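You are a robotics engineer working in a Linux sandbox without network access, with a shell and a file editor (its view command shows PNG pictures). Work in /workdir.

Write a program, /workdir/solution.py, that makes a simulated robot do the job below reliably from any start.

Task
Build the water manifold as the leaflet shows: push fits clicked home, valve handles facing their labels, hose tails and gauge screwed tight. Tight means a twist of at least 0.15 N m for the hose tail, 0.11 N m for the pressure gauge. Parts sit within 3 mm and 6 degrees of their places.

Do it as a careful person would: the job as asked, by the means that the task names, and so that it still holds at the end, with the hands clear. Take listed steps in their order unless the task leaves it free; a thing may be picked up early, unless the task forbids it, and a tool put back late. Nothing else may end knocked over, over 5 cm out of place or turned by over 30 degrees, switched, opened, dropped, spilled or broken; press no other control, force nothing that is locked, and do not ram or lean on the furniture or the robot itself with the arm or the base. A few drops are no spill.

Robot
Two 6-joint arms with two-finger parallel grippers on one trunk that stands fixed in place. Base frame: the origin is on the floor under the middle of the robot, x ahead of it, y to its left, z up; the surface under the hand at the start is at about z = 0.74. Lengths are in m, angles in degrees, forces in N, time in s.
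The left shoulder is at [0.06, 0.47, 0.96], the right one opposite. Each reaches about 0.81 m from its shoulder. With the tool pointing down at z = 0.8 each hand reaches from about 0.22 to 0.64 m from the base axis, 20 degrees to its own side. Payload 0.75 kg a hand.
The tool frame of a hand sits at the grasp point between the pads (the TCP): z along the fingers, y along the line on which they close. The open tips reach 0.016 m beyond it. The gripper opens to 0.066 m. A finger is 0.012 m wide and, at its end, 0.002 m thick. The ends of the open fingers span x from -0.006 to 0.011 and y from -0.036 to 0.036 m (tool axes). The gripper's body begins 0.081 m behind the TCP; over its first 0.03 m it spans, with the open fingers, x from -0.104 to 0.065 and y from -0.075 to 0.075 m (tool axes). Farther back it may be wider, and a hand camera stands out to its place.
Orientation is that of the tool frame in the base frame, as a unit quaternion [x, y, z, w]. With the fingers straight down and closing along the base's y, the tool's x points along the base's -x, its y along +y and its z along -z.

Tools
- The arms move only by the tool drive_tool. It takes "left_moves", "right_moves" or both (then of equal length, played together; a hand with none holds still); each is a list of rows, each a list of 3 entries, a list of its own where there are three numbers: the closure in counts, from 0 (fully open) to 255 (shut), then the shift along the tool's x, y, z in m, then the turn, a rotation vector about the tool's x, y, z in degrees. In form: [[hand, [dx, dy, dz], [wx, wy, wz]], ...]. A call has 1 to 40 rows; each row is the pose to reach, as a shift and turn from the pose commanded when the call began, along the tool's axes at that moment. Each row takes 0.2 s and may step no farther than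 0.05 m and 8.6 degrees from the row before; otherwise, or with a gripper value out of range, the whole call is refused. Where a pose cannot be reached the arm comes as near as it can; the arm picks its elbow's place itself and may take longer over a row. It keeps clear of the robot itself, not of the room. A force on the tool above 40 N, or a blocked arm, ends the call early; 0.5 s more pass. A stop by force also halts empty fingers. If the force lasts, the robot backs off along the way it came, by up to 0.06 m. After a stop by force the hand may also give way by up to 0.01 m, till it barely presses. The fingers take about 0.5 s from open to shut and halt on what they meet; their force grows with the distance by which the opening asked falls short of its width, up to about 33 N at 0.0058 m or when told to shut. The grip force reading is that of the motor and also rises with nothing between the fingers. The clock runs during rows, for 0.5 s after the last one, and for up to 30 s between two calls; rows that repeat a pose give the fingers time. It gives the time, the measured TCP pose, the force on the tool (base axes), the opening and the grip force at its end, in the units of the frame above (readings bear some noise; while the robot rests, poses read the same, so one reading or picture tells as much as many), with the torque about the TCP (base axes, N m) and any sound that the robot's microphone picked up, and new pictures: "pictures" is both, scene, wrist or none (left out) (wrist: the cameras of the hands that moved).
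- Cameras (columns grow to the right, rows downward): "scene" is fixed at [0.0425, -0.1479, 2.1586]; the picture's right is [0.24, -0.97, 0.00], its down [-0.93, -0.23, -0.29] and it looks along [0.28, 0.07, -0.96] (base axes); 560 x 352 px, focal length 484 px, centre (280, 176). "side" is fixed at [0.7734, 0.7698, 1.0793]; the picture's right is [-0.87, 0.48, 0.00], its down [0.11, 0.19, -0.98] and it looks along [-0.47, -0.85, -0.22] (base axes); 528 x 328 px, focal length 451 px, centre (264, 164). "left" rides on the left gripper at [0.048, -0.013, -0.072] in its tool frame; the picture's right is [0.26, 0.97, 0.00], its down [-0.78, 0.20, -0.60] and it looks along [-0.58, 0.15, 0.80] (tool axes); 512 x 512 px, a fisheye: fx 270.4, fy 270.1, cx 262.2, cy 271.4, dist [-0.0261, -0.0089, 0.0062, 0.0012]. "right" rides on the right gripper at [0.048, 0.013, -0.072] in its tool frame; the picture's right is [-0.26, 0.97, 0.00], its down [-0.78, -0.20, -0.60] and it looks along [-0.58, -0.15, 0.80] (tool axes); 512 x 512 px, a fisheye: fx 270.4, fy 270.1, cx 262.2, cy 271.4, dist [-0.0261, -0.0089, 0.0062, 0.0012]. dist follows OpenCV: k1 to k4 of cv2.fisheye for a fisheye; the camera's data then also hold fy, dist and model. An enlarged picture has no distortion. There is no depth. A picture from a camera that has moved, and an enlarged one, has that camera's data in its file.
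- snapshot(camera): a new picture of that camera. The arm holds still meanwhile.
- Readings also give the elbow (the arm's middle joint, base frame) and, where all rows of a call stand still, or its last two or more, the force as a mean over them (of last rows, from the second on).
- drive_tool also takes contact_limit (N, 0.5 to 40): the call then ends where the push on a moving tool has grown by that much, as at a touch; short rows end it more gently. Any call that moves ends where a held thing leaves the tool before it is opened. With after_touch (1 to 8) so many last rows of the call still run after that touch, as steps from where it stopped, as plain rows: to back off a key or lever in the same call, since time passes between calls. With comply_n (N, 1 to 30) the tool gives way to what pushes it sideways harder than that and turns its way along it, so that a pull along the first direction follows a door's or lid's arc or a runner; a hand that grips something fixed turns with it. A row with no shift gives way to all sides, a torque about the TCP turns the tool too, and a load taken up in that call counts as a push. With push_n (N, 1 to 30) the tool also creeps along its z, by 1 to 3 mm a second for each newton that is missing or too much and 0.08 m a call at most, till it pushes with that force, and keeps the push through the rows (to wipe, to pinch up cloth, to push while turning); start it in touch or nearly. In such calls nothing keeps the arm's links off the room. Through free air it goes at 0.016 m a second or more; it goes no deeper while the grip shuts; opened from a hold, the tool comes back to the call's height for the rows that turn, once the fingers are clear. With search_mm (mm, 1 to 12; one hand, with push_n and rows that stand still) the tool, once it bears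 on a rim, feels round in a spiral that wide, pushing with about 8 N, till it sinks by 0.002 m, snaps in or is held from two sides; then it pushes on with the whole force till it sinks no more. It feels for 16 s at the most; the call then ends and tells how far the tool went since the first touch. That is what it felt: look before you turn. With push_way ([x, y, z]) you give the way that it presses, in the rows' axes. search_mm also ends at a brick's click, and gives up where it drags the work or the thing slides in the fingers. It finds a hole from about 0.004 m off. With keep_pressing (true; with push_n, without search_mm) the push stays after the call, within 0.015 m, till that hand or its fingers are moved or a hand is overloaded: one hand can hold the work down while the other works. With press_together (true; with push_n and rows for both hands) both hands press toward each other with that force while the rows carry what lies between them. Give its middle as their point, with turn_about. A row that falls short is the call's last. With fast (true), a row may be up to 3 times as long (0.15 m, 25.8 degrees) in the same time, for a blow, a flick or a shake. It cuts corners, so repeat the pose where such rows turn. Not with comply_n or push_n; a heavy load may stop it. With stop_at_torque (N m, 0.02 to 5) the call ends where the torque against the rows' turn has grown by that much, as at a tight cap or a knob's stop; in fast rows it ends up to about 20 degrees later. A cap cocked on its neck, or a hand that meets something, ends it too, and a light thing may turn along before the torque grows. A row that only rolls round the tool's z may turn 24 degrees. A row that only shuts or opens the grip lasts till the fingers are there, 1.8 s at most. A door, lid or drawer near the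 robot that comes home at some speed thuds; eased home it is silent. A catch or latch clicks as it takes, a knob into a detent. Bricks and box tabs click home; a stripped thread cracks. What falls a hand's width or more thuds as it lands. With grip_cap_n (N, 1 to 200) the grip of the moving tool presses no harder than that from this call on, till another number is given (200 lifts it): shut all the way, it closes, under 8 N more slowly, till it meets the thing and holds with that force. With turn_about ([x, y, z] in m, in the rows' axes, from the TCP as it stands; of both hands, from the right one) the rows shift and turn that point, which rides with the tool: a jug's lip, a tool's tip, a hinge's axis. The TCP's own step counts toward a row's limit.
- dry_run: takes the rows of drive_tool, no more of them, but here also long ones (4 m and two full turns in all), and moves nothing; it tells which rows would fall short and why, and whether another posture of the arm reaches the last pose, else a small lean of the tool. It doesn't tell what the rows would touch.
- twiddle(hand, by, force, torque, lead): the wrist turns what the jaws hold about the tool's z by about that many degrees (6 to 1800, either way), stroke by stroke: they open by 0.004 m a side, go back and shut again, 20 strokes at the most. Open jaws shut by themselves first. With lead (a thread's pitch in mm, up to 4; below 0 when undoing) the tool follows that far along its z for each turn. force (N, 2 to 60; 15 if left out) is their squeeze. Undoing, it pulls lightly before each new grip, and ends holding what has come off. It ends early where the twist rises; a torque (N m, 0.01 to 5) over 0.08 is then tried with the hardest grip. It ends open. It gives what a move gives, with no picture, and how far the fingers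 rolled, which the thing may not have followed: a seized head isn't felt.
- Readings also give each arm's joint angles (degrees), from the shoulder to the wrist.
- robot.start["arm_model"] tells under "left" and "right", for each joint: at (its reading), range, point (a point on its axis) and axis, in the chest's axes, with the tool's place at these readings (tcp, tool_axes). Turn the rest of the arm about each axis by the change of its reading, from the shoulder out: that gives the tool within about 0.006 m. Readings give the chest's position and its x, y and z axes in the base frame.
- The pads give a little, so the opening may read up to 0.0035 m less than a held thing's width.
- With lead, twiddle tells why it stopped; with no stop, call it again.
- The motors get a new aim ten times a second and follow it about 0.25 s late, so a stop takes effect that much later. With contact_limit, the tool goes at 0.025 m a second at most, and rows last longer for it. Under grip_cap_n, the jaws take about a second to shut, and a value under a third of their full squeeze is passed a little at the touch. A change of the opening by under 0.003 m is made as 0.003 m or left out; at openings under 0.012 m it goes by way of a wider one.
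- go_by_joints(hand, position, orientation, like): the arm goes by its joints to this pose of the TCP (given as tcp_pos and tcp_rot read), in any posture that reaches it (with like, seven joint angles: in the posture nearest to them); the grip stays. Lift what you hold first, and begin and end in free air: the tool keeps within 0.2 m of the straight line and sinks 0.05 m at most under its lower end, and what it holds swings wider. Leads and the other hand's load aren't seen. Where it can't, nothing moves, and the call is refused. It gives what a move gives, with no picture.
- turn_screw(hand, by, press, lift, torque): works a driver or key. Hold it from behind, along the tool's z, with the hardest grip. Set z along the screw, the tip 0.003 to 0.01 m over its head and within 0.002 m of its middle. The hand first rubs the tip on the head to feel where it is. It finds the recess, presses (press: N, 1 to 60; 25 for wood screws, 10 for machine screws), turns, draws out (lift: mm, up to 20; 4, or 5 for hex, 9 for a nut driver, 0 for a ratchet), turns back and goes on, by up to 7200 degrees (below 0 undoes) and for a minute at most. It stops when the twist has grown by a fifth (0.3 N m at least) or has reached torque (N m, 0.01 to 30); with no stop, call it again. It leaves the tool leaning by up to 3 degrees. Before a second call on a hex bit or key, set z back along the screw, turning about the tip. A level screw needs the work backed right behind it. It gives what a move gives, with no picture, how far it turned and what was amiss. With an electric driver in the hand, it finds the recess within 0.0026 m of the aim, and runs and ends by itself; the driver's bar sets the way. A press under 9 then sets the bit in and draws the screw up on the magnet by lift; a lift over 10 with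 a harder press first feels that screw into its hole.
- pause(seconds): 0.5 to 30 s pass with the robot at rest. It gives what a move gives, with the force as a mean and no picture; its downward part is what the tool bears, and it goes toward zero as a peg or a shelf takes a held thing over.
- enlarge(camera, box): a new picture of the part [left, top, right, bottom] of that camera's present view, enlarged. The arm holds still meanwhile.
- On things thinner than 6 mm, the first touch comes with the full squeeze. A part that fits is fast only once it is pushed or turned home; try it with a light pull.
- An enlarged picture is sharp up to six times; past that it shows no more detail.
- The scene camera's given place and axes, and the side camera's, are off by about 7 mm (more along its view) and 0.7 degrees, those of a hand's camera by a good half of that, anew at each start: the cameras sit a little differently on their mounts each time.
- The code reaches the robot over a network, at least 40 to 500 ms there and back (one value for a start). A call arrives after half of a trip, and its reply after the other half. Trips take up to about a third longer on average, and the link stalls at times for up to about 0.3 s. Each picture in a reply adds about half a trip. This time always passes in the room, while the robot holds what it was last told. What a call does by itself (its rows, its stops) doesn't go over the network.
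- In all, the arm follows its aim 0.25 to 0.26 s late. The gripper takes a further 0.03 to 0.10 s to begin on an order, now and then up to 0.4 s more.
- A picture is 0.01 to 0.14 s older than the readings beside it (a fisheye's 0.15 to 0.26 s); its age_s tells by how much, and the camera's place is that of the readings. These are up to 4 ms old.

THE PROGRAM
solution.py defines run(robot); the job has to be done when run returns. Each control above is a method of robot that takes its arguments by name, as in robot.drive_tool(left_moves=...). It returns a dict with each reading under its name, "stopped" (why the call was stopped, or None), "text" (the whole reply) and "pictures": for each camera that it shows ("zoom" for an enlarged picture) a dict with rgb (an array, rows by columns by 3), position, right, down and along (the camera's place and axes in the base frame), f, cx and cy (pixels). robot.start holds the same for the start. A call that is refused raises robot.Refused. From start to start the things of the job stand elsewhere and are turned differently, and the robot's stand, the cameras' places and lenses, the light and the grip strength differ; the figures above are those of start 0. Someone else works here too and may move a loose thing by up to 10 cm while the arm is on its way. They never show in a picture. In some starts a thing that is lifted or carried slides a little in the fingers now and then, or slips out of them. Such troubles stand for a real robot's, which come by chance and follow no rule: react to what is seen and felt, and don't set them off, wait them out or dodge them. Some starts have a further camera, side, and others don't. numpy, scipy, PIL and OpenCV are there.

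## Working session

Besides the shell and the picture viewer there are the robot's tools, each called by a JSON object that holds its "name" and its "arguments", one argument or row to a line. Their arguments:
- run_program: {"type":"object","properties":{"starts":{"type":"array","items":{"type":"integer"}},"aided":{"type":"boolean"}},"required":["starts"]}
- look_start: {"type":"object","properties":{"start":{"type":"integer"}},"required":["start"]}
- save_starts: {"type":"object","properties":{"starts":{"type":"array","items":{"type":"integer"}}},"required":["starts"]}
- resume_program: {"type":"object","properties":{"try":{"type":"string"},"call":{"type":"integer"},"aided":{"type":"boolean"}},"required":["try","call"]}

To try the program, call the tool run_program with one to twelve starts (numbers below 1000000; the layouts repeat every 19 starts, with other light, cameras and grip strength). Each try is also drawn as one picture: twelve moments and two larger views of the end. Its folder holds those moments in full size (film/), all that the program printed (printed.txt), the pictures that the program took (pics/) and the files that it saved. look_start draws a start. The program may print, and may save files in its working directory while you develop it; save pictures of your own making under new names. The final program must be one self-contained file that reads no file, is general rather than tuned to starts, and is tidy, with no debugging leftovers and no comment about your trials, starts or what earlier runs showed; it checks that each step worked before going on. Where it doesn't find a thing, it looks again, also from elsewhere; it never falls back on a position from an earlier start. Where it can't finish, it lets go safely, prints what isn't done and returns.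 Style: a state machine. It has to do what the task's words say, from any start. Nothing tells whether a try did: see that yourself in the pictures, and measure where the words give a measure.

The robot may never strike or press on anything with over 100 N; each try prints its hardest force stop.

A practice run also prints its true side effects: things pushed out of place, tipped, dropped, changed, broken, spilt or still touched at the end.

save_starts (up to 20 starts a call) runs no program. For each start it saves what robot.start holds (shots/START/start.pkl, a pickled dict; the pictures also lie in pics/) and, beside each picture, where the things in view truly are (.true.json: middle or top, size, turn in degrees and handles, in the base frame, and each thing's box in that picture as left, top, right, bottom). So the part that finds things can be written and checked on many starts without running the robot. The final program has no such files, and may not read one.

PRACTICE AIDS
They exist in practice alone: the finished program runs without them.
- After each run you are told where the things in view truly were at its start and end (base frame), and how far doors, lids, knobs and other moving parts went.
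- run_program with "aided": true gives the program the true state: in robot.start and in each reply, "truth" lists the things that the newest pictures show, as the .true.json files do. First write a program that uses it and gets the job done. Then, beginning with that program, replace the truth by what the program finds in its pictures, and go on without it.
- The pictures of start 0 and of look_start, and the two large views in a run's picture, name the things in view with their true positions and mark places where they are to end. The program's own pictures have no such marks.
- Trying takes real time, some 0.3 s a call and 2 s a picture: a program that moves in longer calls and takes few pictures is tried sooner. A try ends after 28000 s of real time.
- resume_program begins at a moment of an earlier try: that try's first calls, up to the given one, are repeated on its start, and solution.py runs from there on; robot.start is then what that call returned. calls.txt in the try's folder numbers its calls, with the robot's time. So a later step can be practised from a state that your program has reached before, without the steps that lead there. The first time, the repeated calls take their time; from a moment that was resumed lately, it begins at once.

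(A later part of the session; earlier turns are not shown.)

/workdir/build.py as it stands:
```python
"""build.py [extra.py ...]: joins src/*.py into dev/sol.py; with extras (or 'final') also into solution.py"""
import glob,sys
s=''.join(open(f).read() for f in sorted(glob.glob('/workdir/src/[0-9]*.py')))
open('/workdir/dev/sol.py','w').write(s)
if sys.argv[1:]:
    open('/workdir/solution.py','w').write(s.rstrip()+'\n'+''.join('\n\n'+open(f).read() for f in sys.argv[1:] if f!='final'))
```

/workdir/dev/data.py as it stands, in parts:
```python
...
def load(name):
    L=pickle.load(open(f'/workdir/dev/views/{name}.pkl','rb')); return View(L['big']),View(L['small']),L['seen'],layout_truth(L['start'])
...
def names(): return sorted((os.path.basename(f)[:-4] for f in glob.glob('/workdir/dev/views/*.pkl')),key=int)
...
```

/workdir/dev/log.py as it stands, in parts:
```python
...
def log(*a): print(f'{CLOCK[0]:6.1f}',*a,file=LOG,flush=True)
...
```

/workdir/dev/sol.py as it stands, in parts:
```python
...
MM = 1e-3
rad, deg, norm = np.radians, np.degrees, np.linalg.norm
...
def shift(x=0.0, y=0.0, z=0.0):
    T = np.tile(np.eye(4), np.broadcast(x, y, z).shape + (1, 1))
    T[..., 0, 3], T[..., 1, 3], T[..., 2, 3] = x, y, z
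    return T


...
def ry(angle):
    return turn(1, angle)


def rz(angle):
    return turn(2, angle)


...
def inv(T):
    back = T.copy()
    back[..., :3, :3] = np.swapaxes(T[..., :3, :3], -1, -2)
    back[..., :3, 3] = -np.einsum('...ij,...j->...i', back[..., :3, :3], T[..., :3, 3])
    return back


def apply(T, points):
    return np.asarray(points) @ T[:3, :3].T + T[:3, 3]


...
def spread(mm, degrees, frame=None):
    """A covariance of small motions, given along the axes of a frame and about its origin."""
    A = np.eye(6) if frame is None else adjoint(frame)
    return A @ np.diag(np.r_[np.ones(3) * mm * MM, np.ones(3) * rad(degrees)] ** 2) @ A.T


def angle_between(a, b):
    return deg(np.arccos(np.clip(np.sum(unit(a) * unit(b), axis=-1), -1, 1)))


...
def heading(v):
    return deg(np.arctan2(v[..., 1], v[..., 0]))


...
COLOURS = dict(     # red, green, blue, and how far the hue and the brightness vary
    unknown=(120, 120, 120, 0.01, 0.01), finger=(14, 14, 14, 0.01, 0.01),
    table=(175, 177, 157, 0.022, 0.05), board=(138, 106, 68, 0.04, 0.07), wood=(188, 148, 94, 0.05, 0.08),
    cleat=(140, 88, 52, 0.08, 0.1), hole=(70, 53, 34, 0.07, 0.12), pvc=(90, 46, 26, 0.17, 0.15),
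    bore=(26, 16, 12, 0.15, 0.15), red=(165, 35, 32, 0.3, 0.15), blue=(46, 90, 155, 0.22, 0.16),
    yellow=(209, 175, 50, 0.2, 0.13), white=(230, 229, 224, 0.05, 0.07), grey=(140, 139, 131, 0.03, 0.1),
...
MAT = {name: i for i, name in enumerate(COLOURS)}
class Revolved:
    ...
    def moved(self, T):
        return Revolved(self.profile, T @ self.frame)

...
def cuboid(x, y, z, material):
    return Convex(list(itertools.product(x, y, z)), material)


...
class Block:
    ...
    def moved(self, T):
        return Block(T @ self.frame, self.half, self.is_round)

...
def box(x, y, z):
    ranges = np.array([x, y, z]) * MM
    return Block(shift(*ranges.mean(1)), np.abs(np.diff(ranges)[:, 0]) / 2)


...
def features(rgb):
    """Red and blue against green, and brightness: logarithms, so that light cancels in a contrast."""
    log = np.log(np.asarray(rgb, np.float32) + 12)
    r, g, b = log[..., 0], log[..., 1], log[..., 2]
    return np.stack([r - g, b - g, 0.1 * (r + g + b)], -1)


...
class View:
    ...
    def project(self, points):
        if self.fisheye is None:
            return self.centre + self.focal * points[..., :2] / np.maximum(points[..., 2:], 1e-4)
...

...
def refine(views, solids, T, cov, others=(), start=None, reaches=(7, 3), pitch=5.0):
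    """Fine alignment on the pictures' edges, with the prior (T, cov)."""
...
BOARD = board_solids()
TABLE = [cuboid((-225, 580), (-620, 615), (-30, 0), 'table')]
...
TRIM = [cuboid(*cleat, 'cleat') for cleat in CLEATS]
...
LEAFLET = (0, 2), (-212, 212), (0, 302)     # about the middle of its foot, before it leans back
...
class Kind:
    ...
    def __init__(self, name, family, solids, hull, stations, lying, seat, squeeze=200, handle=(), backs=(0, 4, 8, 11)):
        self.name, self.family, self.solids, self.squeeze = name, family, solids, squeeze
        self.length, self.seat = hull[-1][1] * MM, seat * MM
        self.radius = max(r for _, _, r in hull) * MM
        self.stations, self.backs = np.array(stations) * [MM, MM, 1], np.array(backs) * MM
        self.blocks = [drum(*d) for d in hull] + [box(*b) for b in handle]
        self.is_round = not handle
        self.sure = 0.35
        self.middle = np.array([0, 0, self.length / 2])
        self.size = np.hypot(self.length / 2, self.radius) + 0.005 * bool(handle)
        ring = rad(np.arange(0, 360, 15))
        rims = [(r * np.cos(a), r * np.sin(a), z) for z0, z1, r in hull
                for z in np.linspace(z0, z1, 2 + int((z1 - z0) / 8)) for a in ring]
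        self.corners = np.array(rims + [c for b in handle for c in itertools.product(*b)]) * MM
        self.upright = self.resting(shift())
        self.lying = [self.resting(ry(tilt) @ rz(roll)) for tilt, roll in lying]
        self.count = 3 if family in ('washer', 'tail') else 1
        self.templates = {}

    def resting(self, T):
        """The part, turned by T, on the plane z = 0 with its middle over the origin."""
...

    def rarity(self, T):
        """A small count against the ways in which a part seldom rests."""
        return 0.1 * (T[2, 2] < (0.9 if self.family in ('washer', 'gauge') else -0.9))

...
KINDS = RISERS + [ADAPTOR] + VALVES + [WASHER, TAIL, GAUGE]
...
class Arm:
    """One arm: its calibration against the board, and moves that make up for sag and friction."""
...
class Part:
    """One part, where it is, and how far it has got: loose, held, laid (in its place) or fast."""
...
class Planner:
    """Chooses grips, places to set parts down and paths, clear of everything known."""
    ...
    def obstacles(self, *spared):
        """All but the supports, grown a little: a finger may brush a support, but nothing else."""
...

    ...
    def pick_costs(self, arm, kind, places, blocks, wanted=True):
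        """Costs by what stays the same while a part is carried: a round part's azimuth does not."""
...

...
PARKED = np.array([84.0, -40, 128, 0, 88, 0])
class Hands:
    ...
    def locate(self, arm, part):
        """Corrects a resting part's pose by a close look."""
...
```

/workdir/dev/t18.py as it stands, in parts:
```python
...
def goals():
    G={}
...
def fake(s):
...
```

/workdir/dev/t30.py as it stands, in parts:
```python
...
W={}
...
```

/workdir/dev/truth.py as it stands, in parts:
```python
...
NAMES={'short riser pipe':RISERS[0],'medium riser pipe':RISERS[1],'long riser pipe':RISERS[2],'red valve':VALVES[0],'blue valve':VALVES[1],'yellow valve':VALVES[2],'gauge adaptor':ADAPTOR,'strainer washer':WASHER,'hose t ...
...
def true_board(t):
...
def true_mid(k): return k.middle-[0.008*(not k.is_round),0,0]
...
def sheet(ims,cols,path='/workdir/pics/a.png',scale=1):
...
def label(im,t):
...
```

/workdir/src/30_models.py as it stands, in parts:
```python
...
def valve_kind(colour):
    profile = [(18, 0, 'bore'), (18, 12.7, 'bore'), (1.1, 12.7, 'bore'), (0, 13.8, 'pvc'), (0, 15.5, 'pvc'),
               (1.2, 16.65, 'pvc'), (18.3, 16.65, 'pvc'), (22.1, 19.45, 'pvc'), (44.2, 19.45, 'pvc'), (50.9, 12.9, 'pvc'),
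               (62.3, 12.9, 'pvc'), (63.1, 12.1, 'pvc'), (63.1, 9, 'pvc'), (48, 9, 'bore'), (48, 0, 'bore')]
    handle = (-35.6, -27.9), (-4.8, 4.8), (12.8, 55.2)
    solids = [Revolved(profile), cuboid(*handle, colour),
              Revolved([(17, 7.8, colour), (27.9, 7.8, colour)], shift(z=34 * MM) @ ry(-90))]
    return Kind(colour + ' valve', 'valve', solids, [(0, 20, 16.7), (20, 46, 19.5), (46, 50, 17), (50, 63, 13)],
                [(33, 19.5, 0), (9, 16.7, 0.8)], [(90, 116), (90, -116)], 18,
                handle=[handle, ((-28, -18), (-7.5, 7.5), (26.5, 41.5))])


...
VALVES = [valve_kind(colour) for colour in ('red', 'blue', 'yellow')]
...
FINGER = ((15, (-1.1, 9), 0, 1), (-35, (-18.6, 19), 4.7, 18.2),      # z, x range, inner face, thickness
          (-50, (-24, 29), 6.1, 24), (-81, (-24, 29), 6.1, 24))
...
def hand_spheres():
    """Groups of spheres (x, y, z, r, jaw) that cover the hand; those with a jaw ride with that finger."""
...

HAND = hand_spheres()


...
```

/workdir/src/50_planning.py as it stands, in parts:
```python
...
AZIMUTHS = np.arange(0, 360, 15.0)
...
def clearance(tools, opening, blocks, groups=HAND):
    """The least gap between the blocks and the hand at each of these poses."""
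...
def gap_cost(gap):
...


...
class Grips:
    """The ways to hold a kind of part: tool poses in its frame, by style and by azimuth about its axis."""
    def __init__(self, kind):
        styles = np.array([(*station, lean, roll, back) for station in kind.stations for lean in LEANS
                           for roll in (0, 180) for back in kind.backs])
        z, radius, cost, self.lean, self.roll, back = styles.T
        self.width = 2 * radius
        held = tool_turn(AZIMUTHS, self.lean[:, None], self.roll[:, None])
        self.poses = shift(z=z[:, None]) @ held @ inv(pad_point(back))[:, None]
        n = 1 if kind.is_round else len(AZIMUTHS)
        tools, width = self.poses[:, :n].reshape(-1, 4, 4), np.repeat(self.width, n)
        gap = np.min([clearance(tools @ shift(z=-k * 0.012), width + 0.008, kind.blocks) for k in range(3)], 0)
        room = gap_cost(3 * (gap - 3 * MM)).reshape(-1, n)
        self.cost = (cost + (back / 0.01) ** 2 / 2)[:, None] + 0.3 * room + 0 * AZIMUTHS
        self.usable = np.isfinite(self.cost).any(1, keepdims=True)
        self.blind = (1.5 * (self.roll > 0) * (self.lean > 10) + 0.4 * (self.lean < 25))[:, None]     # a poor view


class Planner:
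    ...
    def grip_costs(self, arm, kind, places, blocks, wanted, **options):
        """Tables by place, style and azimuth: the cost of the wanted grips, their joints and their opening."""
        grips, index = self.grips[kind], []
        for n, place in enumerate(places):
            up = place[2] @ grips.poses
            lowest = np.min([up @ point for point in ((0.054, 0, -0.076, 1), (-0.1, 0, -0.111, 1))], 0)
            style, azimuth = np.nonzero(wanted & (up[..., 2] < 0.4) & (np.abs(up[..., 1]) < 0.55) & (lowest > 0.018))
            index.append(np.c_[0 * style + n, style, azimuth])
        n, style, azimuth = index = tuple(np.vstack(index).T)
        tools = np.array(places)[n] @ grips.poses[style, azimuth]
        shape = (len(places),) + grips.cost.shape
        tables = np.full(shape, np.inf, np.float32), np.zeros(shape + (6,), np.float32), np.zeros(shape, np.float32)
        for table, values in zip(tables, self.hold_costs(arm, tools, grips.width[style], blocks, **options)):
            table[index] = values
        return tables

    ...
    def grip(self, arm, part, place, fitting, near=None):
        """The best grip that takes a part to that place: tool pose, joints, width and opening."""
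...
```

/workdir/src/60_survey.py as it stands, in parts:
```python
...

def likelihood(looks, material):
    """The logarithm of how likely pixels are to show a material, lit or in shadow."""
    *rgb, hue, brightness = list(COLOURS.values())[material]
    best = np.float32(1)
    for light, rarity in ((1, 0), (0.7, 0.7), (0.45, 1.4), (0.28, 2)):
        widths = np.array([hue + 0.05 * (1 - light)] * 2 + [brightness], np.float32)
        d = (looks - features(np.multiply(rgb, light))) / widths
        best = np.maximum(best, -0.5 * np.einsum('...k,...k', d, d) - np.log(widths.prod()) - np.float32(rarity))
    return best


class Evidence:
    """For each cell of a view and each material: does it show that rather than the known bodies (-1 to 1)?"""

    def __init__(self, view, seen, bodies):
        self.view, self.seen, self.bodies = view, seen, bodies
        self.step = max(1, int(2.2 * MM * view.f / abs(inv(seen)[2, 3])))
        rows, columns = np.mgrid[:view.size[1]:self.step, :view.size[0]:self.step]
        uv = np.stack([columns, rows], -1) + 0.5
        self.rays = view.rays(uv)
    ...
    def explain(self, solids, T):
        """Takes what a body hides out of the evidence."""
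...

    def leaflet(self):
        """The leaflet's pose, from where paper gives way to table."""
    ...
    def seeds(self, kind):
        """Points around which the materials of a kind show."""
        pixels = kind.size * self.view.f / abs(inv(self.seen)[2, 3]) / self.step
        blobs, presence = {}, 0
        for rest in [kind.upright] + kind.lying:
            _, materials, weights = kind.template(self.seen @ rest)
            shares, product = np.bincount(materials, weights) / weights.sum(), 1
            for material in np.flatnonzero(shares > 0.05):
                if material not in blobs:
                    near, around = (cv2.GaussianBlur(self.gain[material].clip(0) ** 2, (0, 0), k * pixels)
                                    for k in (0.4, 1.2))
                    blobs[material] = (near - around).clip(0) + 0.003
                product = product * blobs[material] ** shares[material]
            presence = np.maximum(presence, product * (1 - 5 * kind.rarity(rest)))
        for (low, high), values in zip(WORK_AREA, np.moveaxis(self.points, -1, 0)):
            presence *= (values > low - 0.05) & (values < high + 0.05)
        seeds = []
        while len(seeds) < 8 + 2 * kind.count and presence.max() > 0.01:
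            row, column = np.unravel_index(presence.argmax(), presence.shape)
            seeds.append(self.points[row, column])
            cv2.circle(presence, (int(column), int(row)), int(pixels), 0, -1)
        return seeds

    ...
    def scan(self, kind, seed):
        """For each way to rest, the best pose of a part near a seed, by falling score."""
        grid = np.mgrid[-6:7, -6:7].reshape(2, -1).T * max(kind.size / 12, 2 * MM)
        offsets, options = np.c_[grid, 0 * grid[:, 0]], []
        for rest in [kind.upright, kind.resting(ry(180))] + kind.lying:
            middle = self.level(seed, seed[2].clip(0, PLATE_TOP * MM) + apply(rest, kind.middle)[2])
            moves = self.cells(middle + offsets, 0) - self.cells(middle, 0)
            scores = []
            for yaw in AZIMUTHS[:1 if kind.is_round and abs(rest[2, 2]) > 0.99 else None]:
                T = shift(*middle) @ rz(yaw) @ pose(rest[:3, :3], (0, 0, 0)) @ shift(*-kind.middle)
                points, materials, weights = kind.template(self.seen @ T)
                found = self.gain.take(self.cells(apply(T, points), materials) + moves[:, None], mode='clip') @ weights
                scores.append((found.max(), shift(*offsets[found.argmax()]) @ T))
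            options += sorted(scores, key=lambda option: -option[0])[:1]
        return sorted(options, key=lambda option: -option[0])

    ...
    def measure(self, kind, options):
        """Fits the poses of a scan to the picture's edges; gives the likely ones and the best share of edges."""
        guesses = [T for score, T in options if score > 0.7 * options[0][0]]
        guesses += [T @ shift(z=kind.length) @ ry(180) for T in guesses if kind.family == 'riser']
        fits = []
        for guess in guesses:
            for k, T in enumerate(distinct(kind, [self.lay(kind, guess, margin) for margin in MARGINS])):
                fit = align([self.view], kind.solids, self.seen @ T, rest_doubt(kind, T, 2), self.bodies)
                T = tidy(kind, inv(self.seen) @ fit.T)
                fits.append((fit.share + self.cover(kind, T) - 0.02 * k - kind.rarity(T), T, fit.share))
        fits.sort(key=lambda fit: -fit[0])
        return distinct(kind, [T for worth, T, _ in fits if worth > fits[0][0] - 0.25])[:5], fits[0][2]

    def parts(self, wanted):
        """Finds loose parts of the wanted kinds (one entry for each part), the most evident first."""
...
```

View /workdir/pics/a.png

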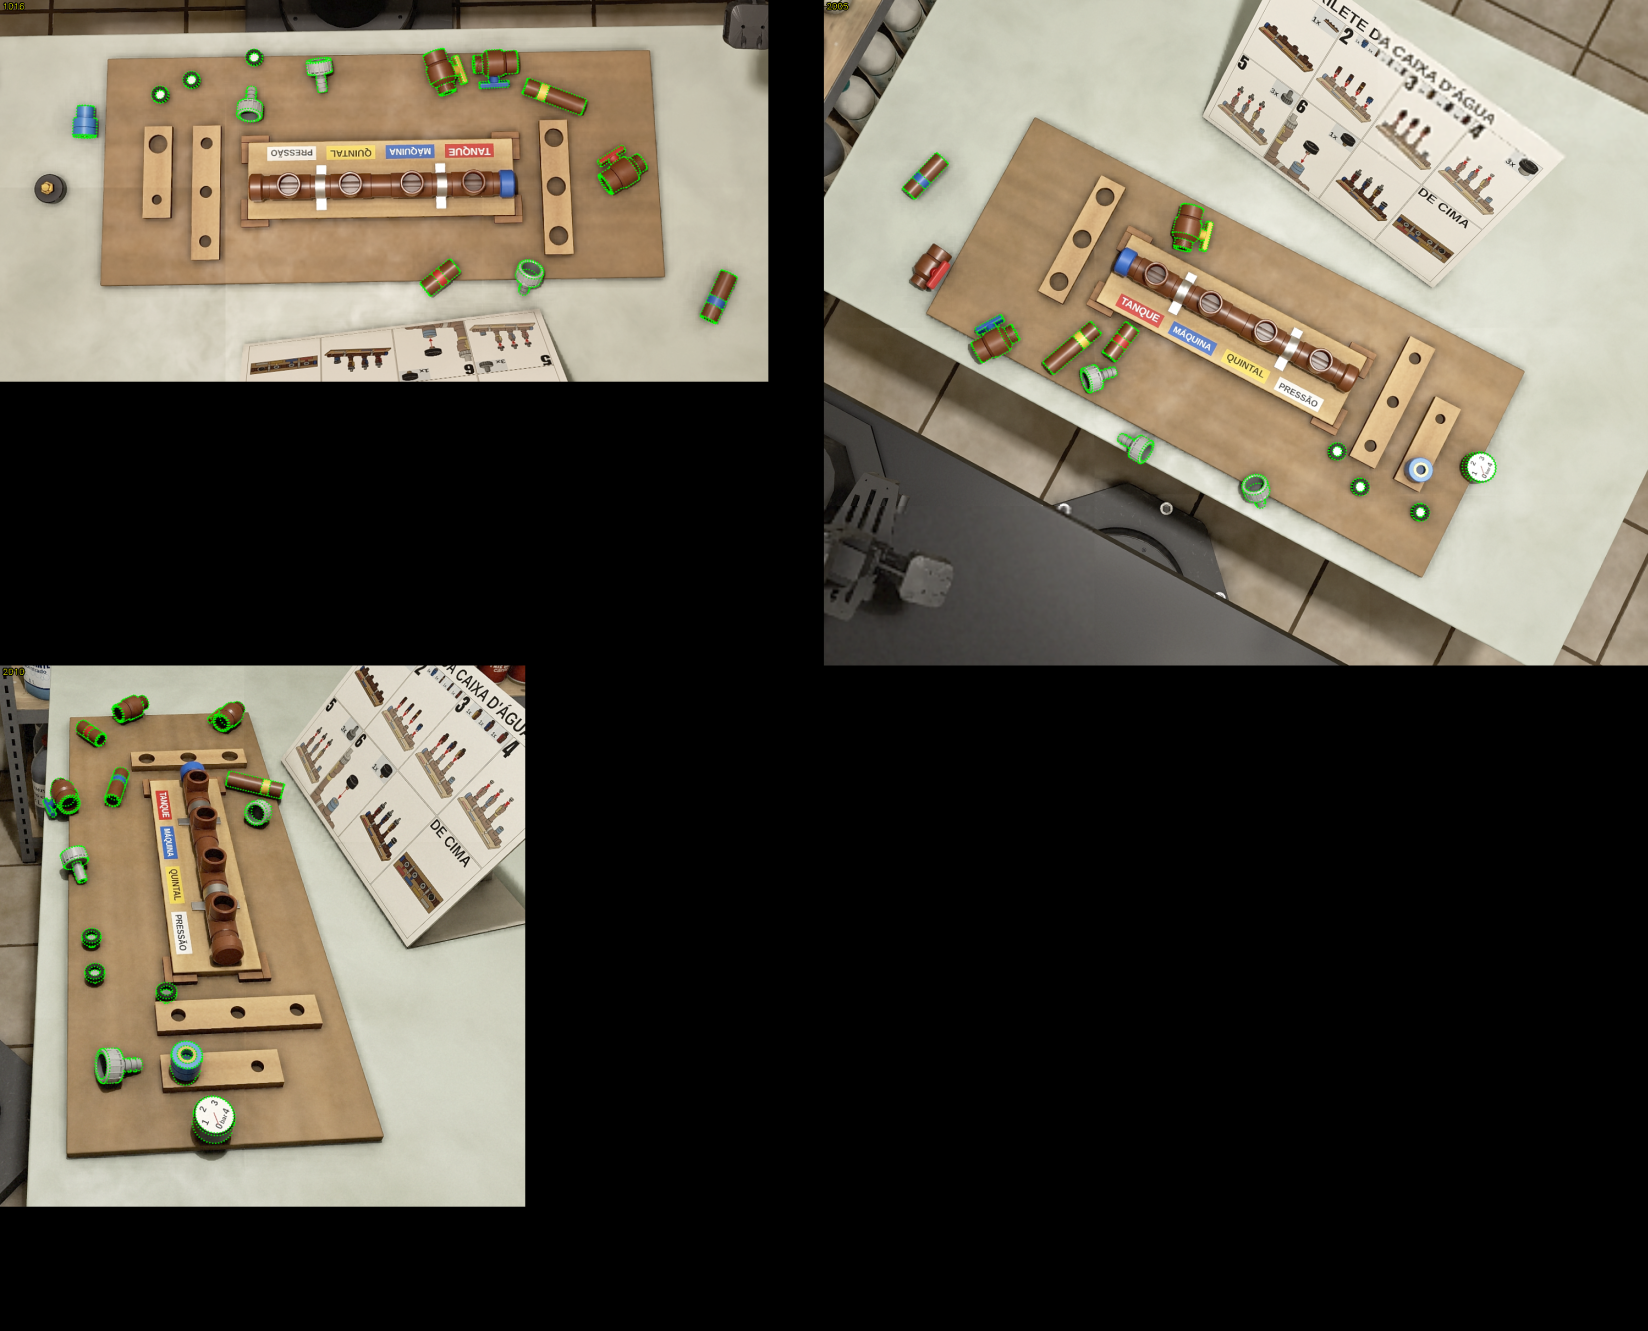

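```bash
cd /workdir && python - <<'E'
p='src/60_survey.py'; s=open(p).read()
i=s.index("def likelihood("); j=s.index("class Evidence:")
s=s[:i]+'''def likelihood(looks, material):
    """The logarithm of how likely pixels are to show a material: lit, in shadow or in glare."""
    *rgb, hue, brightness = list(COLOURS.values())[material]
    best, seldom = np.float32(1), 1.7 if material in (MAT['table'], MAT['board']) else 1
    for light, glare, rarity in ((1, 0, 0), (0.7, 0, 0.7), (0.45, 0, 1.4), (0.28, 0, 2), (1, 50, 1.4), (1, 100, 2)):
        widths = np.array([hue / (1 + glare / 70) + 0.05 * (1 - light)] * 2 + [brightness], np.float32)
        d = (looks - features(np.minimum(np.multiply(rgb, light) + glare, 255))) / widths
        cost = 0.5 * np.einsum('...k,...k', d, d) + np.float32(np.log(widths.prod()) + rarity * seldom)
        best = np.maximum(best, -cost)
    return best


'''+s[j:]
s=s.replace("for rest in [kind.upright] + kind.lying:\n            _, materials","for rest in kind.rests:\n            _, materials")
s=s.replace("for rest in [kind.upright, kind.resting(ry(180))] + kind.lying:","for rest in kind.rests:")
s=s.replace("if score > 0.7 * options[0][0]]","if score > 0.7 * options[0][0]][:3]")
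open(p,'w').write(s)
p='src/30_models.py'; s=open(p).read()
s=s.replace("""        self.count = 3""","""        self.rests = [self.upright, self.resting(ry(180))] + self.lying
        self.rests += [self.resting(ry(90) @ rz(roll)) for roll in (-75, -38, 0, 38, 75) if handle]
        self.count = 3""")
s=s.replace("""        return 0.1 * (T[2, 2] < (0.9 if self.family in ('washer', 'gauge') else -0.9))""",
"""        propped = not self.is_round and T[2, 0] < -0.1
        return 0.1 * (propped or T[2, 2] < (0.9 if self.family in ('washer', 'gauge') else -0.9))""")
open(p,'w').write(s)
E
python build.py; cd dev; cat > t32.py <<'E'
"""the detector on all views against the truth lists"""
from data import *
import sol,sys,time
said=[]; sol.log=lambda *a:said.append(a)
for n in names()[int(sys.argv[1])::2]:
    t0=time.process_time(); said.clear()
    big,small,seen,tr=load(n); B=true_board(tr); seen=refine([big],BOARD,seen,spread(2,0.2),[(TABLE,seen)],pitch=6).T
    ev=Evidence(big,seen,[(BOARD+TRIM,seen),(TABLE,seen)]); L=ev.leaflet(); ev.explain([cuboid(*LEAFLET,'paper')],L)
    ps=ev.parts([k for k in KINDS for _ in range(k.count)]); out=[k.name+' MISSING' for k in KINDS if sum(p.kind is k for p in ps)<k.count]
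    for p in ps:
        c=[(norm(apply(inv(B),x['centre'])-apply(p.T,true_mid(p.kind))),x['tilt']) for x in tr if x['name'] in NAMES and NAMES[x['name']].name==p.kind.name]
        d,t=min(c) if c else (9,0); a=angle_between(p.T[:3,2],[0,0,1])
        if d>0.005 or abs(a-t)>12: out.append(f'{p.kind.name} {d*1000:.0f}mm {a:.0f}/{t:.0f} alt{len(p.others)}')
    print(n,f'{time.process_time()-t0:.0f}s',(L[:2,3]*1000).round(),min(a[3] for a in said),min(a[4] for a in said),out,flush=True)
E
python t32.py 0 & python t32.py 1; wait
```

```text
1 13s [213.   0.] 0.51 0.35 []
2 16s [184.  96.] 0.69 0.42 []
4 13s [208. -16.] 0.69 0.5 []
3 23s [192. -48.] 0.56 0.45 ['yellow riser MISSING', 'blue valve MISSING']
6 13s [221. -48.] 0.61 0.5 ['strainer washer 4mm 0/67 alt2']
5 17s [213. -31.] 0.68 0.52 ['pressure gauge 4mm 2/15 alt0']
9 14s [203.  17.] 0.74 0.52 []
8 14s [200.  72.] 0.76 0.67 []
40 14s [184.  96.] 0.72 0.39 ['strainer washer 14mm 2/0 alt2']
21 14s [181.  96.] 0.72 0.38 []
1008 16s [213.   0.] 0.53 0.62 []
1011 12s [205. -16.] 0.81 0.57 []
1007 16s [197.  89.] 0.8 0.6 []
1013 15s [221. -55.] 0.75 0.54 []
1010 15s [195. -55.] 0.63 0.34 ['hose tail 6mm 98/86 alt1']
1020 14s [192. -48.] 0.66 0.55 []
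1012 17s [216. -40.] 0.64 0.62 ['pressure gauge 4mm 1/15 alt0']
1024 14s [ 176. -112.] 0.57 0.59 []
1016 11s [208.  17.] 0.8 0.61 []
2002 16s [221. -16.] 0.74 0.54 []
1023 20s [189. -48.] 0.69 0.54 ['pressure gauge 5mm 1/18 alt2']
2006 11s [195.  17.] 0.58 0.6 []
1026 15s [197.  89.] 0.8 0.6 []
2009 12s [208. 112.] 0.75 0.58 []
2005 14s [227. -16.] 0.69 0.16 []
2013 13s [184.  96.] 0.7 0.57 []
2007 10s [208. -79.] 0.55 0.53 []
2010 9s [216.  56.] 0.74 0.41 ['strainer washer 14mm 4/8 alt2']
```

```bash
cd /workdir
cd dev && (python t30.py 0 & python t30.py 1; wait) | cut -c1-120; python -c "
import pickle; W={**pickle.load(open('/tmp/w0.pkl','rb')),**pickle.load(open('/tmp/w1.pkl','rb'))}; pickle.dump(W,open('worlds.pkl','wb')); print(len(W))"; sed -n '/^class Evidence/,$p' ../src/60_survey.py
```

```text
1 14 [0.52 0.01] [213.   0.] []
0 14 [ 0.47 -0.04] [197.  89.] []
3 14 [0.52 0.11] [195. -55.] ['hose tail 6mm 98/86 alt1']
2 14 [ 0.47 -0.04] [184.  96.] []
4 14 [0.52 0.01] [208. -16.] []
5 14 [0.47 0.06] [213. -31.] ['pressure gauge 4mm 2/15 alt0']
6 14 [0.52 0.11] [221. -48.] ['strainer washer 4mm 0/67 alt2']
7 14 [0.52 0.01] [221. -16.] []
8 14 [0.47 0.01] [200.  72.] []
9 14 [0.47 0.06] [208.  17.] []
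10 14 [0.52 0.06] [227. -16.] []
11 14 [ 0.47 -0.04] [195.  17.] []
13 14 [0.52 0.01] [192. -48.] []
12 14 [ 0.52 -0.09] [208. -79.] []
14 14 [0.52 0.01] [208. 112.] []
15 14 [0.52 0.01] [216.  56.] ['strainer washer 14mm 4/8 alt2']
17 14 [0.52 0.01] [ 176. -112.] []
16 14 [0.47 0.06] [189. -48.] ['pressure gauge 5mm 1/18 alt2']
18 14 [0.52 0.01] [184.  96.] []
19
class Evidence:
    """For each cell of a view and each material: does it show that rather than the known bodies (-1 to 1)?"""

    def __init__(self, view, seen, bodies):
        self.view, self.seen, self.bodies = view, seen, bodies
        self.step = max(1, int(2.2 * MM * view.f / abs(inv(seen)[2, 3])))
        rows, columns = np.mgrid[:view.size[1]:self.step, :view.size[0]:self.step]
        uv = np.stack([columns, rows], -1) + 0.5
        self.rays = view.rays(uv)
        depth, behind, _ = cast(bodies, self.rays.reshape(-1, 3))
        behind = behind.reshape(rows.shape)
        looks = view.smooth(0.8)[1][rows, columns]
        plain = (behind == MAT['board']) & view.shows(uv)
        looks = looks + LOOKS[MAT['board']] - np.median(looks[plain], 0) if plain.any() else looks
        self.points = apply(inv(seen), self.rays * np.minimum(depth, 9).reshape(rows.shape + (1,)))
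        likely = np.array([likelihood(looks, material) for material in MAT.values()])
        known = np.ones(rows.shape, np.float32)
        for material in np.unique(behind):
            near = cv2.dilate((behind == material).astype(np.uint8), np.ones((3, 3), np.uint8))
            known = np.maximum(known, near * likely[material])
        bright = view.smooth(0.8)[1][..., 2]
        rough = cv2.GaussianBlur(np.hypot(*np.gradient(bright)), (0, 0), self.step)[rows, columns]
        even = cv2.erode((behind == MAT['table']).astype(np.uint8), np.ones((5, 5), np.uint8))
        known += even * np.clip(2 - rough * self.step / 0.011, -4, 2)
        rival = np.maximum(likely.max(0) - likely - 1, 0)
        self.open = view.shows(uv, 2 * self.step) & ~np.isin(behind, [MAT[m] for m in ('unknown', 'finger')])
        gain = np.minimum(np.tanh((likely - known) / 2), 1 - np.tanh(rival / 5))
        self.gain = np.where(self.open, gain - 0.15, -0.15).astype(np.float32)

    def cells(self, points, materials):
        """Where the evidence for these materials at these points of the board lies in the flat table."""
        _, height, width = self.gain.shape
        column, row = np.moveaxis(self.view.project(apply(self.seen, points)) / self.step + 0.25, -1, 0).astype(int)
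        return (materials * height + row.clip(0, height - 1)) * width + column.clip(0, width - 1)

    def explain(self, solids, T):
        """Takes what a body hides out of the evidence."""
        hidden = np.isfinite(cast([(solids, self.seen @ T)], self.rays.reshape(-1, 3))[0]).reshape(self.open.shape)
        self.gain[:, hidden] = np.minimum(self.gain[:, hidden], -0.15)
        self.open = self.open & ~hidden
        self.bodies = self.bodies + [(solids, self.seen @ T)]

    def leaflet(self):
        """The leaflet's pose, from where paper gives way to table."""
        (_, side), across = np.array(LEAFLET[1]) * MM, np.linspace(-1, 1, 30)
        face = [(0, y * side, z) for y in 0.97 * across for z in (0.004, 0.01)]
        face += [(0, s * (side - d), z) for s in (-1, 1) for d in (0.005, 0.015) for z in np.linspace(0.01, 0.1, 8)]
        around = [(0, y * side, z) for y in 0.97 * across for z in (-0.006, -0.012)]
        around += [(0, s * (side + d), z) for s in (-1, 1) for d in (0.005, 0.015) for z in np.linspace(0.01, 0.1, 8)]
        signs = np.repeat([1, -1], len(face))
        best = np.array([0.2, 0, 0])
        for reach, n in (((0.08, 0.24, 18), 21), ((0.012, 0.03, 3), 9)):
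            trials = best + np.array(list(itertools.product(*(np.linspace(-r, r, n) for r in reach))))
            poses = shift(trials[:, 0], trials[:, 1]) @ rz(trials[:, 2]) @ ry(LEAFLET_LEAN)
            points = np.einsum('nij,kj->nki', poses[:, :3, :3], face + around) + poses[:, None, :3, 3]
            score = self.gain.flat[self.cells(points, MAT['paper'])] @ signs
            best, T = trials[score.argmax()], poses[score.argmax()]
        return T

    def seeds(self, kind):
        """Points around which the materials of a kind show."""
        pixels = kind.size * self.view.f / abs(inv(self.seen)[2, 3]) / self.step
        blobs, presence = {}, 0
        for rest in kind.rests:
            _, materials, weights = kind.template(self.seen @ rest)
            shares, product = np.bincount(materials, weights) / weights.sum(), 1
            for material in np.flatnonzero(shares > 0.05):
                if material not in blobs:
                    near, around = (cv2.GaussianBlur(self.gain[material].clip(0) ** 2, (0, 0), k * pixels)
                                    for k in (0.4, 1.2))
                    blobs[material] = (near - around).clip(0) + 0.003
                product = product * blobs[material] ** shares[material]
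            presence = np.maximum(presence, product * (1 - 5 * kind.rarity(rest)))
        for (low, high), values in zip(WORK_AREA, np.moveaxis(self.points, -1, 0)):
            presence *= (values > low - 0.05) & (values < high + 0.05)
        seeds = []
        while len(seeds) < 8 + 2 * kind.count and presence.max() > 0.01:
            row, column = np.unravel_index(presence.argmax(), presence.shape)
            seeds.append(self.points[row, column])
            cv2.circle(presence, (int(column), int(row)), int(pixels), 0, -1)
        return seeds

    def level(self, point, height):
        """The point at that height on the line of sight through a point."""
        eye = inv(self.seen)[:3, 3]
        return eye + (point - eye) * (height - eye[2]) / (point[2] - eye[2])

    def score(self, kind, T):
        points, materials, weights = kind.template(self.seen @ T)
        return self.gain.flat[self.cells(apply(T, points), materials)] @ weights

    def cover(self, kind, T):
        return self.score(kind, T) / kind.template(self.seen @ T)[2].sum()

    def scan(self, kind, seed):
        """For each way to rest, the best pose of a part near a seed, by falling score."""
        grid = np.mgrid[-6:7, -6:7].reshape(2, -1).T * max(kind.size / 12, 2 * MM)
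        offsets, options = np.c_[grid, 0 * grid[:, 0]], []
        for rest in kind.rests:
            middle = self.level(seed, seed[2].clip(0, PLATE_TOP * MM) + apply(rest, kind.middle)[2])
            moves = self.cells(middle + offsets, 0) - self.cells(middle, 0)
            scores = []
            for yaw in AZIMUTHS[:1 if kind.is_round and abs(rest[2, 2]) > 0.99 else None]:
                T = shift(*middle) @ rz(yaw) @ pose(rest[:3, :3], (0, 0, 0)) @ shift(*-kind.middle)
                points, materials, weights = kind.template(self.seen @ T)
                found = self.gain.take(self.cells(apply(T, points), materials) + moves[:, None], mode='clip') @ weights
                scores.append((found.max(), shift(*offsets[found.argmax()]) @ T))
            options += sorted(scores, key=lambda option: -option[0])[:1]
        return sorted(options, key=lambda option: -option[0])

    def lay(self, kind, T, margin):
        """The pose at rest that looks like T from this camera."""
        middle = apply(T, kind.middle)
        for _ in range(3):
            rest = at_rest(kind, T, margin)
            T = shift(*self.level(middle, apply(rest, kind.middle)[2]) - apply(T, kind.middle)) @ T
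        return at_rest(kind, T, margin)

    def measure(self, kind, options):
        """Fits the poses of a scan to the picture's edges; gives the likely ones and the best share of edges."""
        guesses = [T for score, T in options if score > 0.7 * options[0][0]][:3]
        guesses += [T @ shift(z=kind.length) @ ry(180) for T in guesses if kind.family == 'riser']
        fits = []
        for guess in guesses:
            for k, T in enumerate(distinct(kind, [self.lay(kind, guess, margin) for margin in MARGINS])):
                fit = align([self.view], kind.solids, self.seen @ T, rest_doubt(kind, T, 2), self.bodies)
                T = tidy(kind, inv(self.seen) @ fit.T)
                fits.append((fit.share + self.cover(kind, T) - 0.02 * k - kind.rarity(T), T, fit.share))
        fits.sort(key=lambda fit: -fit[0])
        return distinct(kind, [T for worth, T, _ in fits if worth > fits[0][0] - 0.25])[:5], fits[0][2]

    def parts(self, wanted):
        """Finds loose parts of the wanted kinds (one entry for each part), the most evident first."""
        wanted, found = list(wanted), []
        queue = [(np.inf, kind, seed, None) for kind in dict.fromkeys(wanted) for seed in self.seeds(kind)]
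        while queue:
            queue.sort(key=lambda entry: entry[0])
            _, kind, seed, measured = queue.pop()
            if kind not in wanted:
                continue
            if measured is None:
                options = self.scan(kind, seed)
                worth, T = options[0]
                if self.cover(kind, T) < 0.12:
                    continue
                if not queue or worth >= queue[-1][0]:
                    measured = self.measure(kind, options)
            if measured is not None:
                (T, *_), share = measured
                worth, cover = self.score(kind, T) * share ** 2, self.cover(kind, T)
                if cover < 0.12 or share < 0.5:
                    continue
                if not queue or worth >= queue[-1][0]:
                    log('  found', kind.name, round(worth), round(share, 2), round(cover, 2), (apply(T, kind.middle) * 1000).round())
                    wanted.remove(kind)
                    found.append(Part(kind, *measured[0]))
                    self.explain(kind.solids, T)
                    continue
            queue.append((worth, kind, seed, measured))
        return found
```

```bash
cd /workdir/dev; cat > world.py <<'E'
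from truth import *
import t18,sol
sol.log=lambda *a:None
WORLDS=pickle.load(open('/workdir/dev/worlds.pkl','rb')); OWN={k.name:k for k in KINDS}
def leaflet_blocks(L): return [box((0,30),(-215,215),(-10,305)).moved(L)]
def world(s):
    w=WORLDS[s]; arms=[Arm(t18.fake(s),side,w['B']) for side in('left','right')]
    plan=Planner(arms); plan.leaflet=leaflet_blocks(w['L']); plan.parts=[Part(OWN[n],T) for n,T in w['parts']]
    for a in arms: a.q=PARKED.copy()
    return arms,plan
E
cat > t33.py <<'E'
from world import *
import sys
G=t18.goals()
for s in range(int(sys.argv[1]),19,2):
    arms,plan=world(s); parts=list(plan.parts); out=[]
    stacks=[Part(k,T) for k,T in G.values()]
    for p in parts:
        res=[]
        for others in (parts,[p],[p]+stacks):
            plan.parts=others; b=plan.obstacles(p)
            res.append(min(plan.pick_costs(a,p.kind,[p.T],b).min() for a in arms))
        if max(res)>7: out.append(f'   {p.kind.name:16}{(p.middle*1000).round()} base{apply(arms[0].board,p.middle)[:2].round(2)} az{heading(p.T[:3,2]):.0f} tilt{angle_between(p.T[:3,2],[0,0,1]):.0f} '+' '.join(f'{r:.1f}' for r in res))
    print(s,arms[0].board[:2,3],'\n'+'\n'.join(out),flush=True)
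E
(python t33.py 0 >/tmp/a.txt & python t33.py 1 > /tmp/b.txt; wait); cat /tmp/a.txt /tmp/b.txt | grep -v '^$'
```

```text
0 [ 0.47 -0.04] 
   red valve       [113.  81.  32.] base[0.58 0.04] az-157 tilt90 2.3 2.3 inf
2 [ 0.47 -0.04] 
4 [0.52 0.01] 
   yellow valve    [113. 119.  31.] base[0.63 0.13] az-8 tilt90 2.4 2.4 inf
6 [0.52 0.11] 
8 [0.47 0.01] 
10 [0.52 0.06] 
   red valve       [-123.  424.   20.] base[0.39 0.48] az173 tilt90 inf inf inf
12 [ 0.52 -0.09] 
   yellow valve    [-209.  190.   19.] base[0.31 0.1 ] az-87 tilt90 inf inf inf
   blue valve      [125. 130.  31.] base[0.64 0.04] az111 tilt90 inf inf inf
14 [0.52 0.01] 
   hose tail       [147.  79.  22.] base[0.66 0.09] az-17 tilt135 4.7 4.7 inf
16 [0.47 0.06] 
18 [0.52 0.01] 
   yellow valve    [134. 259.  33.] base[0.65 0.27] az124 tilt88 inf inf inf
1 [0.52 0.01] 
   hose tail       [106.  92.  27.] base[0.62 0.1 ] az-151 tilt112 2.8 2.8 inf
3 [0.52 0.11] 
5 [0.47 0.06] 
7 [0.52 0.01] 
9 [0.47 0.06] 
11 [ 0.47 -0.04] 
   yellow valve    [112.  61.  32.] base[0.58 0.02] az89 tilt90 inf inf inf
   blue valve      [101. 180.  31.] base[0.57 0.14] az157 tilt90 inf inf inf
13 [0.52 0.01] 
   strainer washer [ 154. -166.   11.] base[ 0.67 -0.16] az-0 tilt77 inf inf inf
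15 [0.52 0.01] 
17 [0.52 0.01] 
   yellow valve    [-204.  201.   19.] base[0.31 0.21] az-89 tilt91 inf inf inf
```

```bash
cd /workdir; python - <<'E'
p='src/30_models.py'; s=open(p).read()
s=s.replace("[(33, 19.5, 0), (9, 16.7, 0.8)]","[(33, 19.5, 0), (57.5, 12.9, 0.7), (9, 16.7, 0.8), (4, 16.7, 1.3)]")
open(p,'w').write(s)
p='src/50_planning.py'; s=open(p).read()
s=s.replace("(np.abs(up[..., 1]) < 0.55)","(np.abs(up[..., 1]) < 0.75)")
open(p,'w').write(s)
E
python build.py; cd dev; python - <<'E'
from world import *
g=Grips(VALVES[0]); st=np.repeat(np.arange(4),len(g.cost)//4)
for k in range(4): print(k,np.isfinite(g.cost[st==k]).sum(),(g.cost[st==k]<2.5).sum(),np.isfinite(g.cost[(st==k)&(g.lean==85)]).sum(0))
E
(python t33.py 0 >/tmp/a.txt & python t33.py 1 > /tmp/b.txt; wait); cat /tmp/a.txt /tmp/b.txt | grep -B1 '^  ' | grep -v '^--'
```

```text
0 1102 1102 [8 8 0 0 0 0 0 0 0 4 8 8 8 8 8 4 0 0 0 0 0 0 0 8]
1 0 0 [0 0 0 0 0 0 0 0 0 0 0 0 0 0 0 0 0 0 0 0 0 0 0 0]
2 218 218 [1 1 0 0 0 0 0 1 1 1 1 1 1 1 1 1 1 1 0 0 0 0 0 1]
3 1004 998 [8 8 0 0 0 0 0 4 5 6 8 8 8 8 8 6 5 4 0 0 0 0 0 8]
4 [0.52 0.01] 
   yellow valve    [113. 119.  31.] base[0.63 0.13] az-8 tilt90 2.4 2.4 inf
12 [ 0.52 -0.09] 
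   blue valve      [125. 130.  31.] base[0.64 0.04] az111 tilt90 inf inf inf
14 [0.52 0.01] 
   hose tail       [147.  79.  22.] base[0.66 0.09] az-17 tilt135 4.7 4.7 inf
18 [0.52 0.01] 
   yellow valve    [134. 259.  33.] base[0.65 0.27] az124 tilt88 inf inf inf
1 [0.52 0.01] 
   hose tail       [106.  92.  27.] base[0.62 0.1 ] az-151 tilt112 2.8 2.8 inf
11 [ 0.47 -0.04] 
   yellow valve    [112.  61.  32.] base[0.58 0.02] az89 tilt90 inf inf inf
13 [0.52 0.01] 
   strainer washer [ 154. -166.   11.] base[ 0.67 -0.16] az-0 tilt77 inf inf inf
17 [0.52 0.01] 
   yellow valve    [-204.  201.   19.] base[0.31 0.21] az-89 tilt91 inf inf inf
```

```bash
cd /workdir; sed -i 's/(57.5, 12.9, 0.7), (9, 16.7, 0.8), (4, 16.7, 1.3)/(61, 12.9, 1.2), (9, 16.7, 0.8), (4, 16.7, 1.3)/' src/30_models.py
python build.py; cd dev; python - <<'E'
from world import *
g=Grips(VALVES[0]); st=np.repeat(np.arange(4),len(g.cost)//4)
for k in range(4): print(k,np.isfinite(g.cost[st==k]).sum(),(g.cost[st==k]<2.5).sum(),np.isfinite(g.cost[(st==k)&(g.lean==85)]).sum(0), np.unique(g.lean[(st==k)&np.isfinite(g.cost).any(1)]))
E
(python t33.py 0 >/tmp/a.txt & python t33.py 1 > /tmp/b.txt; wait); cat /tmp/a.txt /tmp/b.txt | grep -B1 '^  ' | grep -v '^--'
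cat > t34.py <<'E'
from data import *
import sys
W=pickle.load(open('worlds.pkl','rb')); ims=[]
for a in sys.argv[1:]:
    s,nm=a.split(':'); w=W[int(s)]; big,_,seen,_=load(w['view'])
    T=max((T for n,T in w['parts'] if nm in n),key=lambda T:abs(T[0,3]+0.01))
    x,y=T[:2,3]; gx,gy=np.mgrid[x+0.1:x-0.1:300j,y+0.1:y-0.1:300j]
    uv=big.project(apply(seen,np.stack([gx,gy,0*gx+0.02],-1))).astype(np.float32)
    ims.append(label(cv2.remap(big.rgb,uv-0.5,None,cv2.INTER_LINEAR),a))
sheet(ims,4)
E
python t34.py "12:blue v" "18:yellow v" "11:yellow v" "13:washer" "17:yellow v" "10:red v" "12:yellow v" "14:tail"
```

```text
0 1102 1102 [8 8 0 0 0 0 0 0 0 4 8 8 8 8 8 4 0 0 0 0 0 0 0 8] [  0.  15.  30.  40.  50.  58.  66.  75.  85.  95. 110. 125. 140. 160. 180.]
1 168 168 [0 0 0 0 0 0 0 0 0 0 0 0 0 0 0 0 0 0 0 0 0 0 0 0] [ 0. 15. 30.]
2 218 218 [1 1 0 0 0 0 0 1 1 1 1 1 1 1 1 1 1 1 0 0 0 0 0 1] [ 85.  95. 110. 125. 140. 160. 180.]
3 1004 998 [8 8 0 0 0 0 0 4 5 6 8 8 8 8 8 6 5 4 0 0 0 0 0 8] [ 58.  66.  75.  85.  95. 110. 125. 140. 160. 180.]
4 [0.52 0.01] 
   yellow valve    [113. 119.  31.] base[0.63 0.13] az-8 tilt90 2.4 2.4 inf
12 [ 0.52 -0.09] 
   blue valve      [125. 130.  31.] base[0.64 0.04] az111 tilt90 inf inf inf
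14 [0.52 0.01] 
   hose tail       [147.  79.  22.] base[0.66 0.09] az-17 tilt135 4.7 4.7 inf
18 [0.52 0.01] 
   yellow valve    [134. 259.  33.] base[0.65 0.27] az124 tilt88 inf inf inf
1 [0.52 0.01] 
   hose tail       [106.  92.  27.] base[0.62 0.1 ] az-151 tilt112 2.8 2.8 inf
11 [ 0.47 -0.04] 
   yellow valve    [112.  61.  32.] base[0.58 0.02] az89 tilt90 inf inf inf
13 [0.52 0.01] 
   strainer washer [ 154. -166.   11.] base[ 0.67 -0.16] az-0 tilt77 inf inf inf
17 [0.52 0.01] 
   yellow valve    [-204.  201.   19.] base[0.31 0.21] az-89 tilt91 inf inf inf
```

View /workdir/pics/a.png

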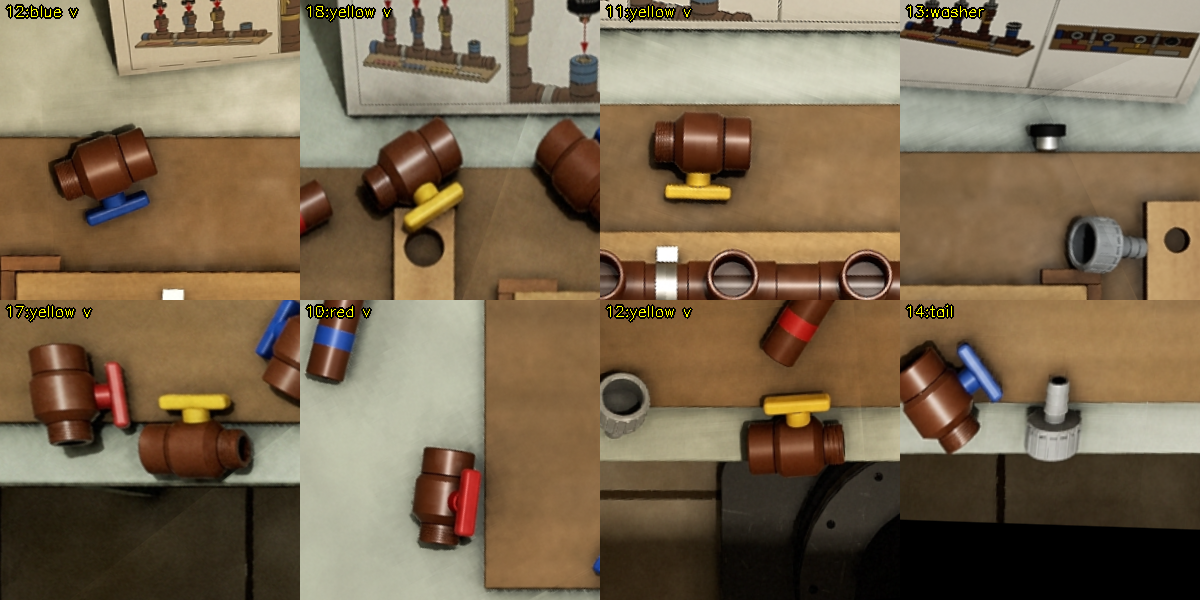

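```bash
cd /workdir; python - <<'E'
p='src/30_models.py'; s=open(p).read()
s=s.replace("(61, 12.9, 1.2), (9, 16.7, 0.8), (4, 16.7, 1.3)","(58, 12.9, 0.8), (61, 12.9, 1.4), (9, 16.7, 0.8), (4, 16.7, 1.3)")
s=s.replace("[(0, 20, 16.7), (20, 46, 19.5), (46, 50, 17), (50, 63, 13)]","[(0, 20, 16.7), (20, 45.5, 19.5), (45.5, 49, 16.5), (49, 63, 13)]")
s=s.replace("""HAND = hand_spheres()
""","""def finger_faces():
    \"\"\"Groups of points on the very fingers, for how close they may come to what they grip.\"\"\"
    (z0, xs0, inner0, thick0), (z1, xs1, inner1, thick1) = FINGER[:2]
    return [np.array([(x, s * (inner0 + t * (inner1 - inner0) + back * (thick0 + t * (thick1 - thick0))),
                       z0 + t * (z1 - z0), 0, s) for t in np.linspace(0, 1, 15) for back in (0, 0.5, 1)
                      for x in np.linspace(*(np.add(xs0, t * np.subtract(xs1, xs0))), 5)]) * [MM, MM, MM, MM, 1]
            for s in (-1, 1)]


HAND, FACES = hand_spheres(), finger_faces()
""")
open(p,'w').write(s)
p='src/50_planning.py'; s=open(p).read()
s=s.replace("""        gap = np.min([clearance(tools @ shift(z=-k * 0.012), width + 0.008, kind.blocks) for k in range(3)], 0)
        room = gap_cost(3 * (gap - 3 * MM)).reshape(-1, n)
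        self.cost = (cost + (back / 0.01) ** 2 / 2)[:, None] + 0.3 * room + 0 * AZIMUTHS
""","""        exact, rough = (np.min([clearance(tools @ shift(z=-k * 0.01), width + extra, kind.blocks, groups)
                                for k in range(4) for extra in extras], 0)
                        for groups, extras in ((FACES, (0.002, 0.008)), (HAND, (0.008,))))
        room = np.where(exact > 0.5 * MM, gap_cost(rough + 0.5 * MM), np.inf).reshape(-1, n)
        self.cost = (cost + (back / 0.01) ** 2 / 2)[:, None] + room + 0 * AZIMUTHS
""")
open(p,'w').write(s)
E
python build.py; cd dev; python - <<'E'
from world import *
import time; t=time.time()
g=Grips(VALVES[0]); st=np.repeat(np.arange(5),len(g.cost)//5); print(time.time()-t)
for k in range(5): print(k,np.isfinite(g.cost[st==k]).sum(),(g.cost[st==k]<2.5).sum(),np.isfinite(g.cost[(st==k)&(g.lean==85)]).sum(0), np.unique(g.lean[(st==k)&np.isfinite(g.cost).any(1)]).astype(int))
E
(python t33.py 0 >/tmp/a.txt & python t33.py 1 > /tmp/b.txt; wait); cat /tmp/a.txt /tmp/b.txt | grep -B1 '^  ' | grep -v '^--'
```

```text
16.067241191864014
0 1232 1232 [8 8 0 0 0 0 0 0 0 4 8 8 8 8 8 4 0 0 0 0 0 0 0 8] [  0  15  30  40  50  58  66  75  85  95 110 125 140 160 180]
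1 734 168 [4 4 0 0 0 2 4 4 4 4 4 4 4 4 4 4 4 4 4 2 0 0 0 4] [ 0 15 30 40 50 58 66 75 85 95]
2 1300 364 [8 8 0 0 0 2 8 8 8 8 8 8 8 8 8 8 8 8 8 2 0 0 0 8] [  0  15  30  40  50  58  66  75  85  95 110]
3 804 642 [8 8 0 0 0 0 4 8 8 8 8 8 8 8 8 8 8 8 4 0 0 0 0 8] [ 75  85  95 110 125 140 160 180]
4 1518 1188 [8 8 0 0 0 0 4 8 8 8 8 8 8 8 8 8 8 8 4 0 0 0 0 8] [ 50  58  66  75  85  95 110 125 140 160 180]
Still running in the background as job /tmp/bash_jobs.1000/304c79675484 (pid 5854).
```

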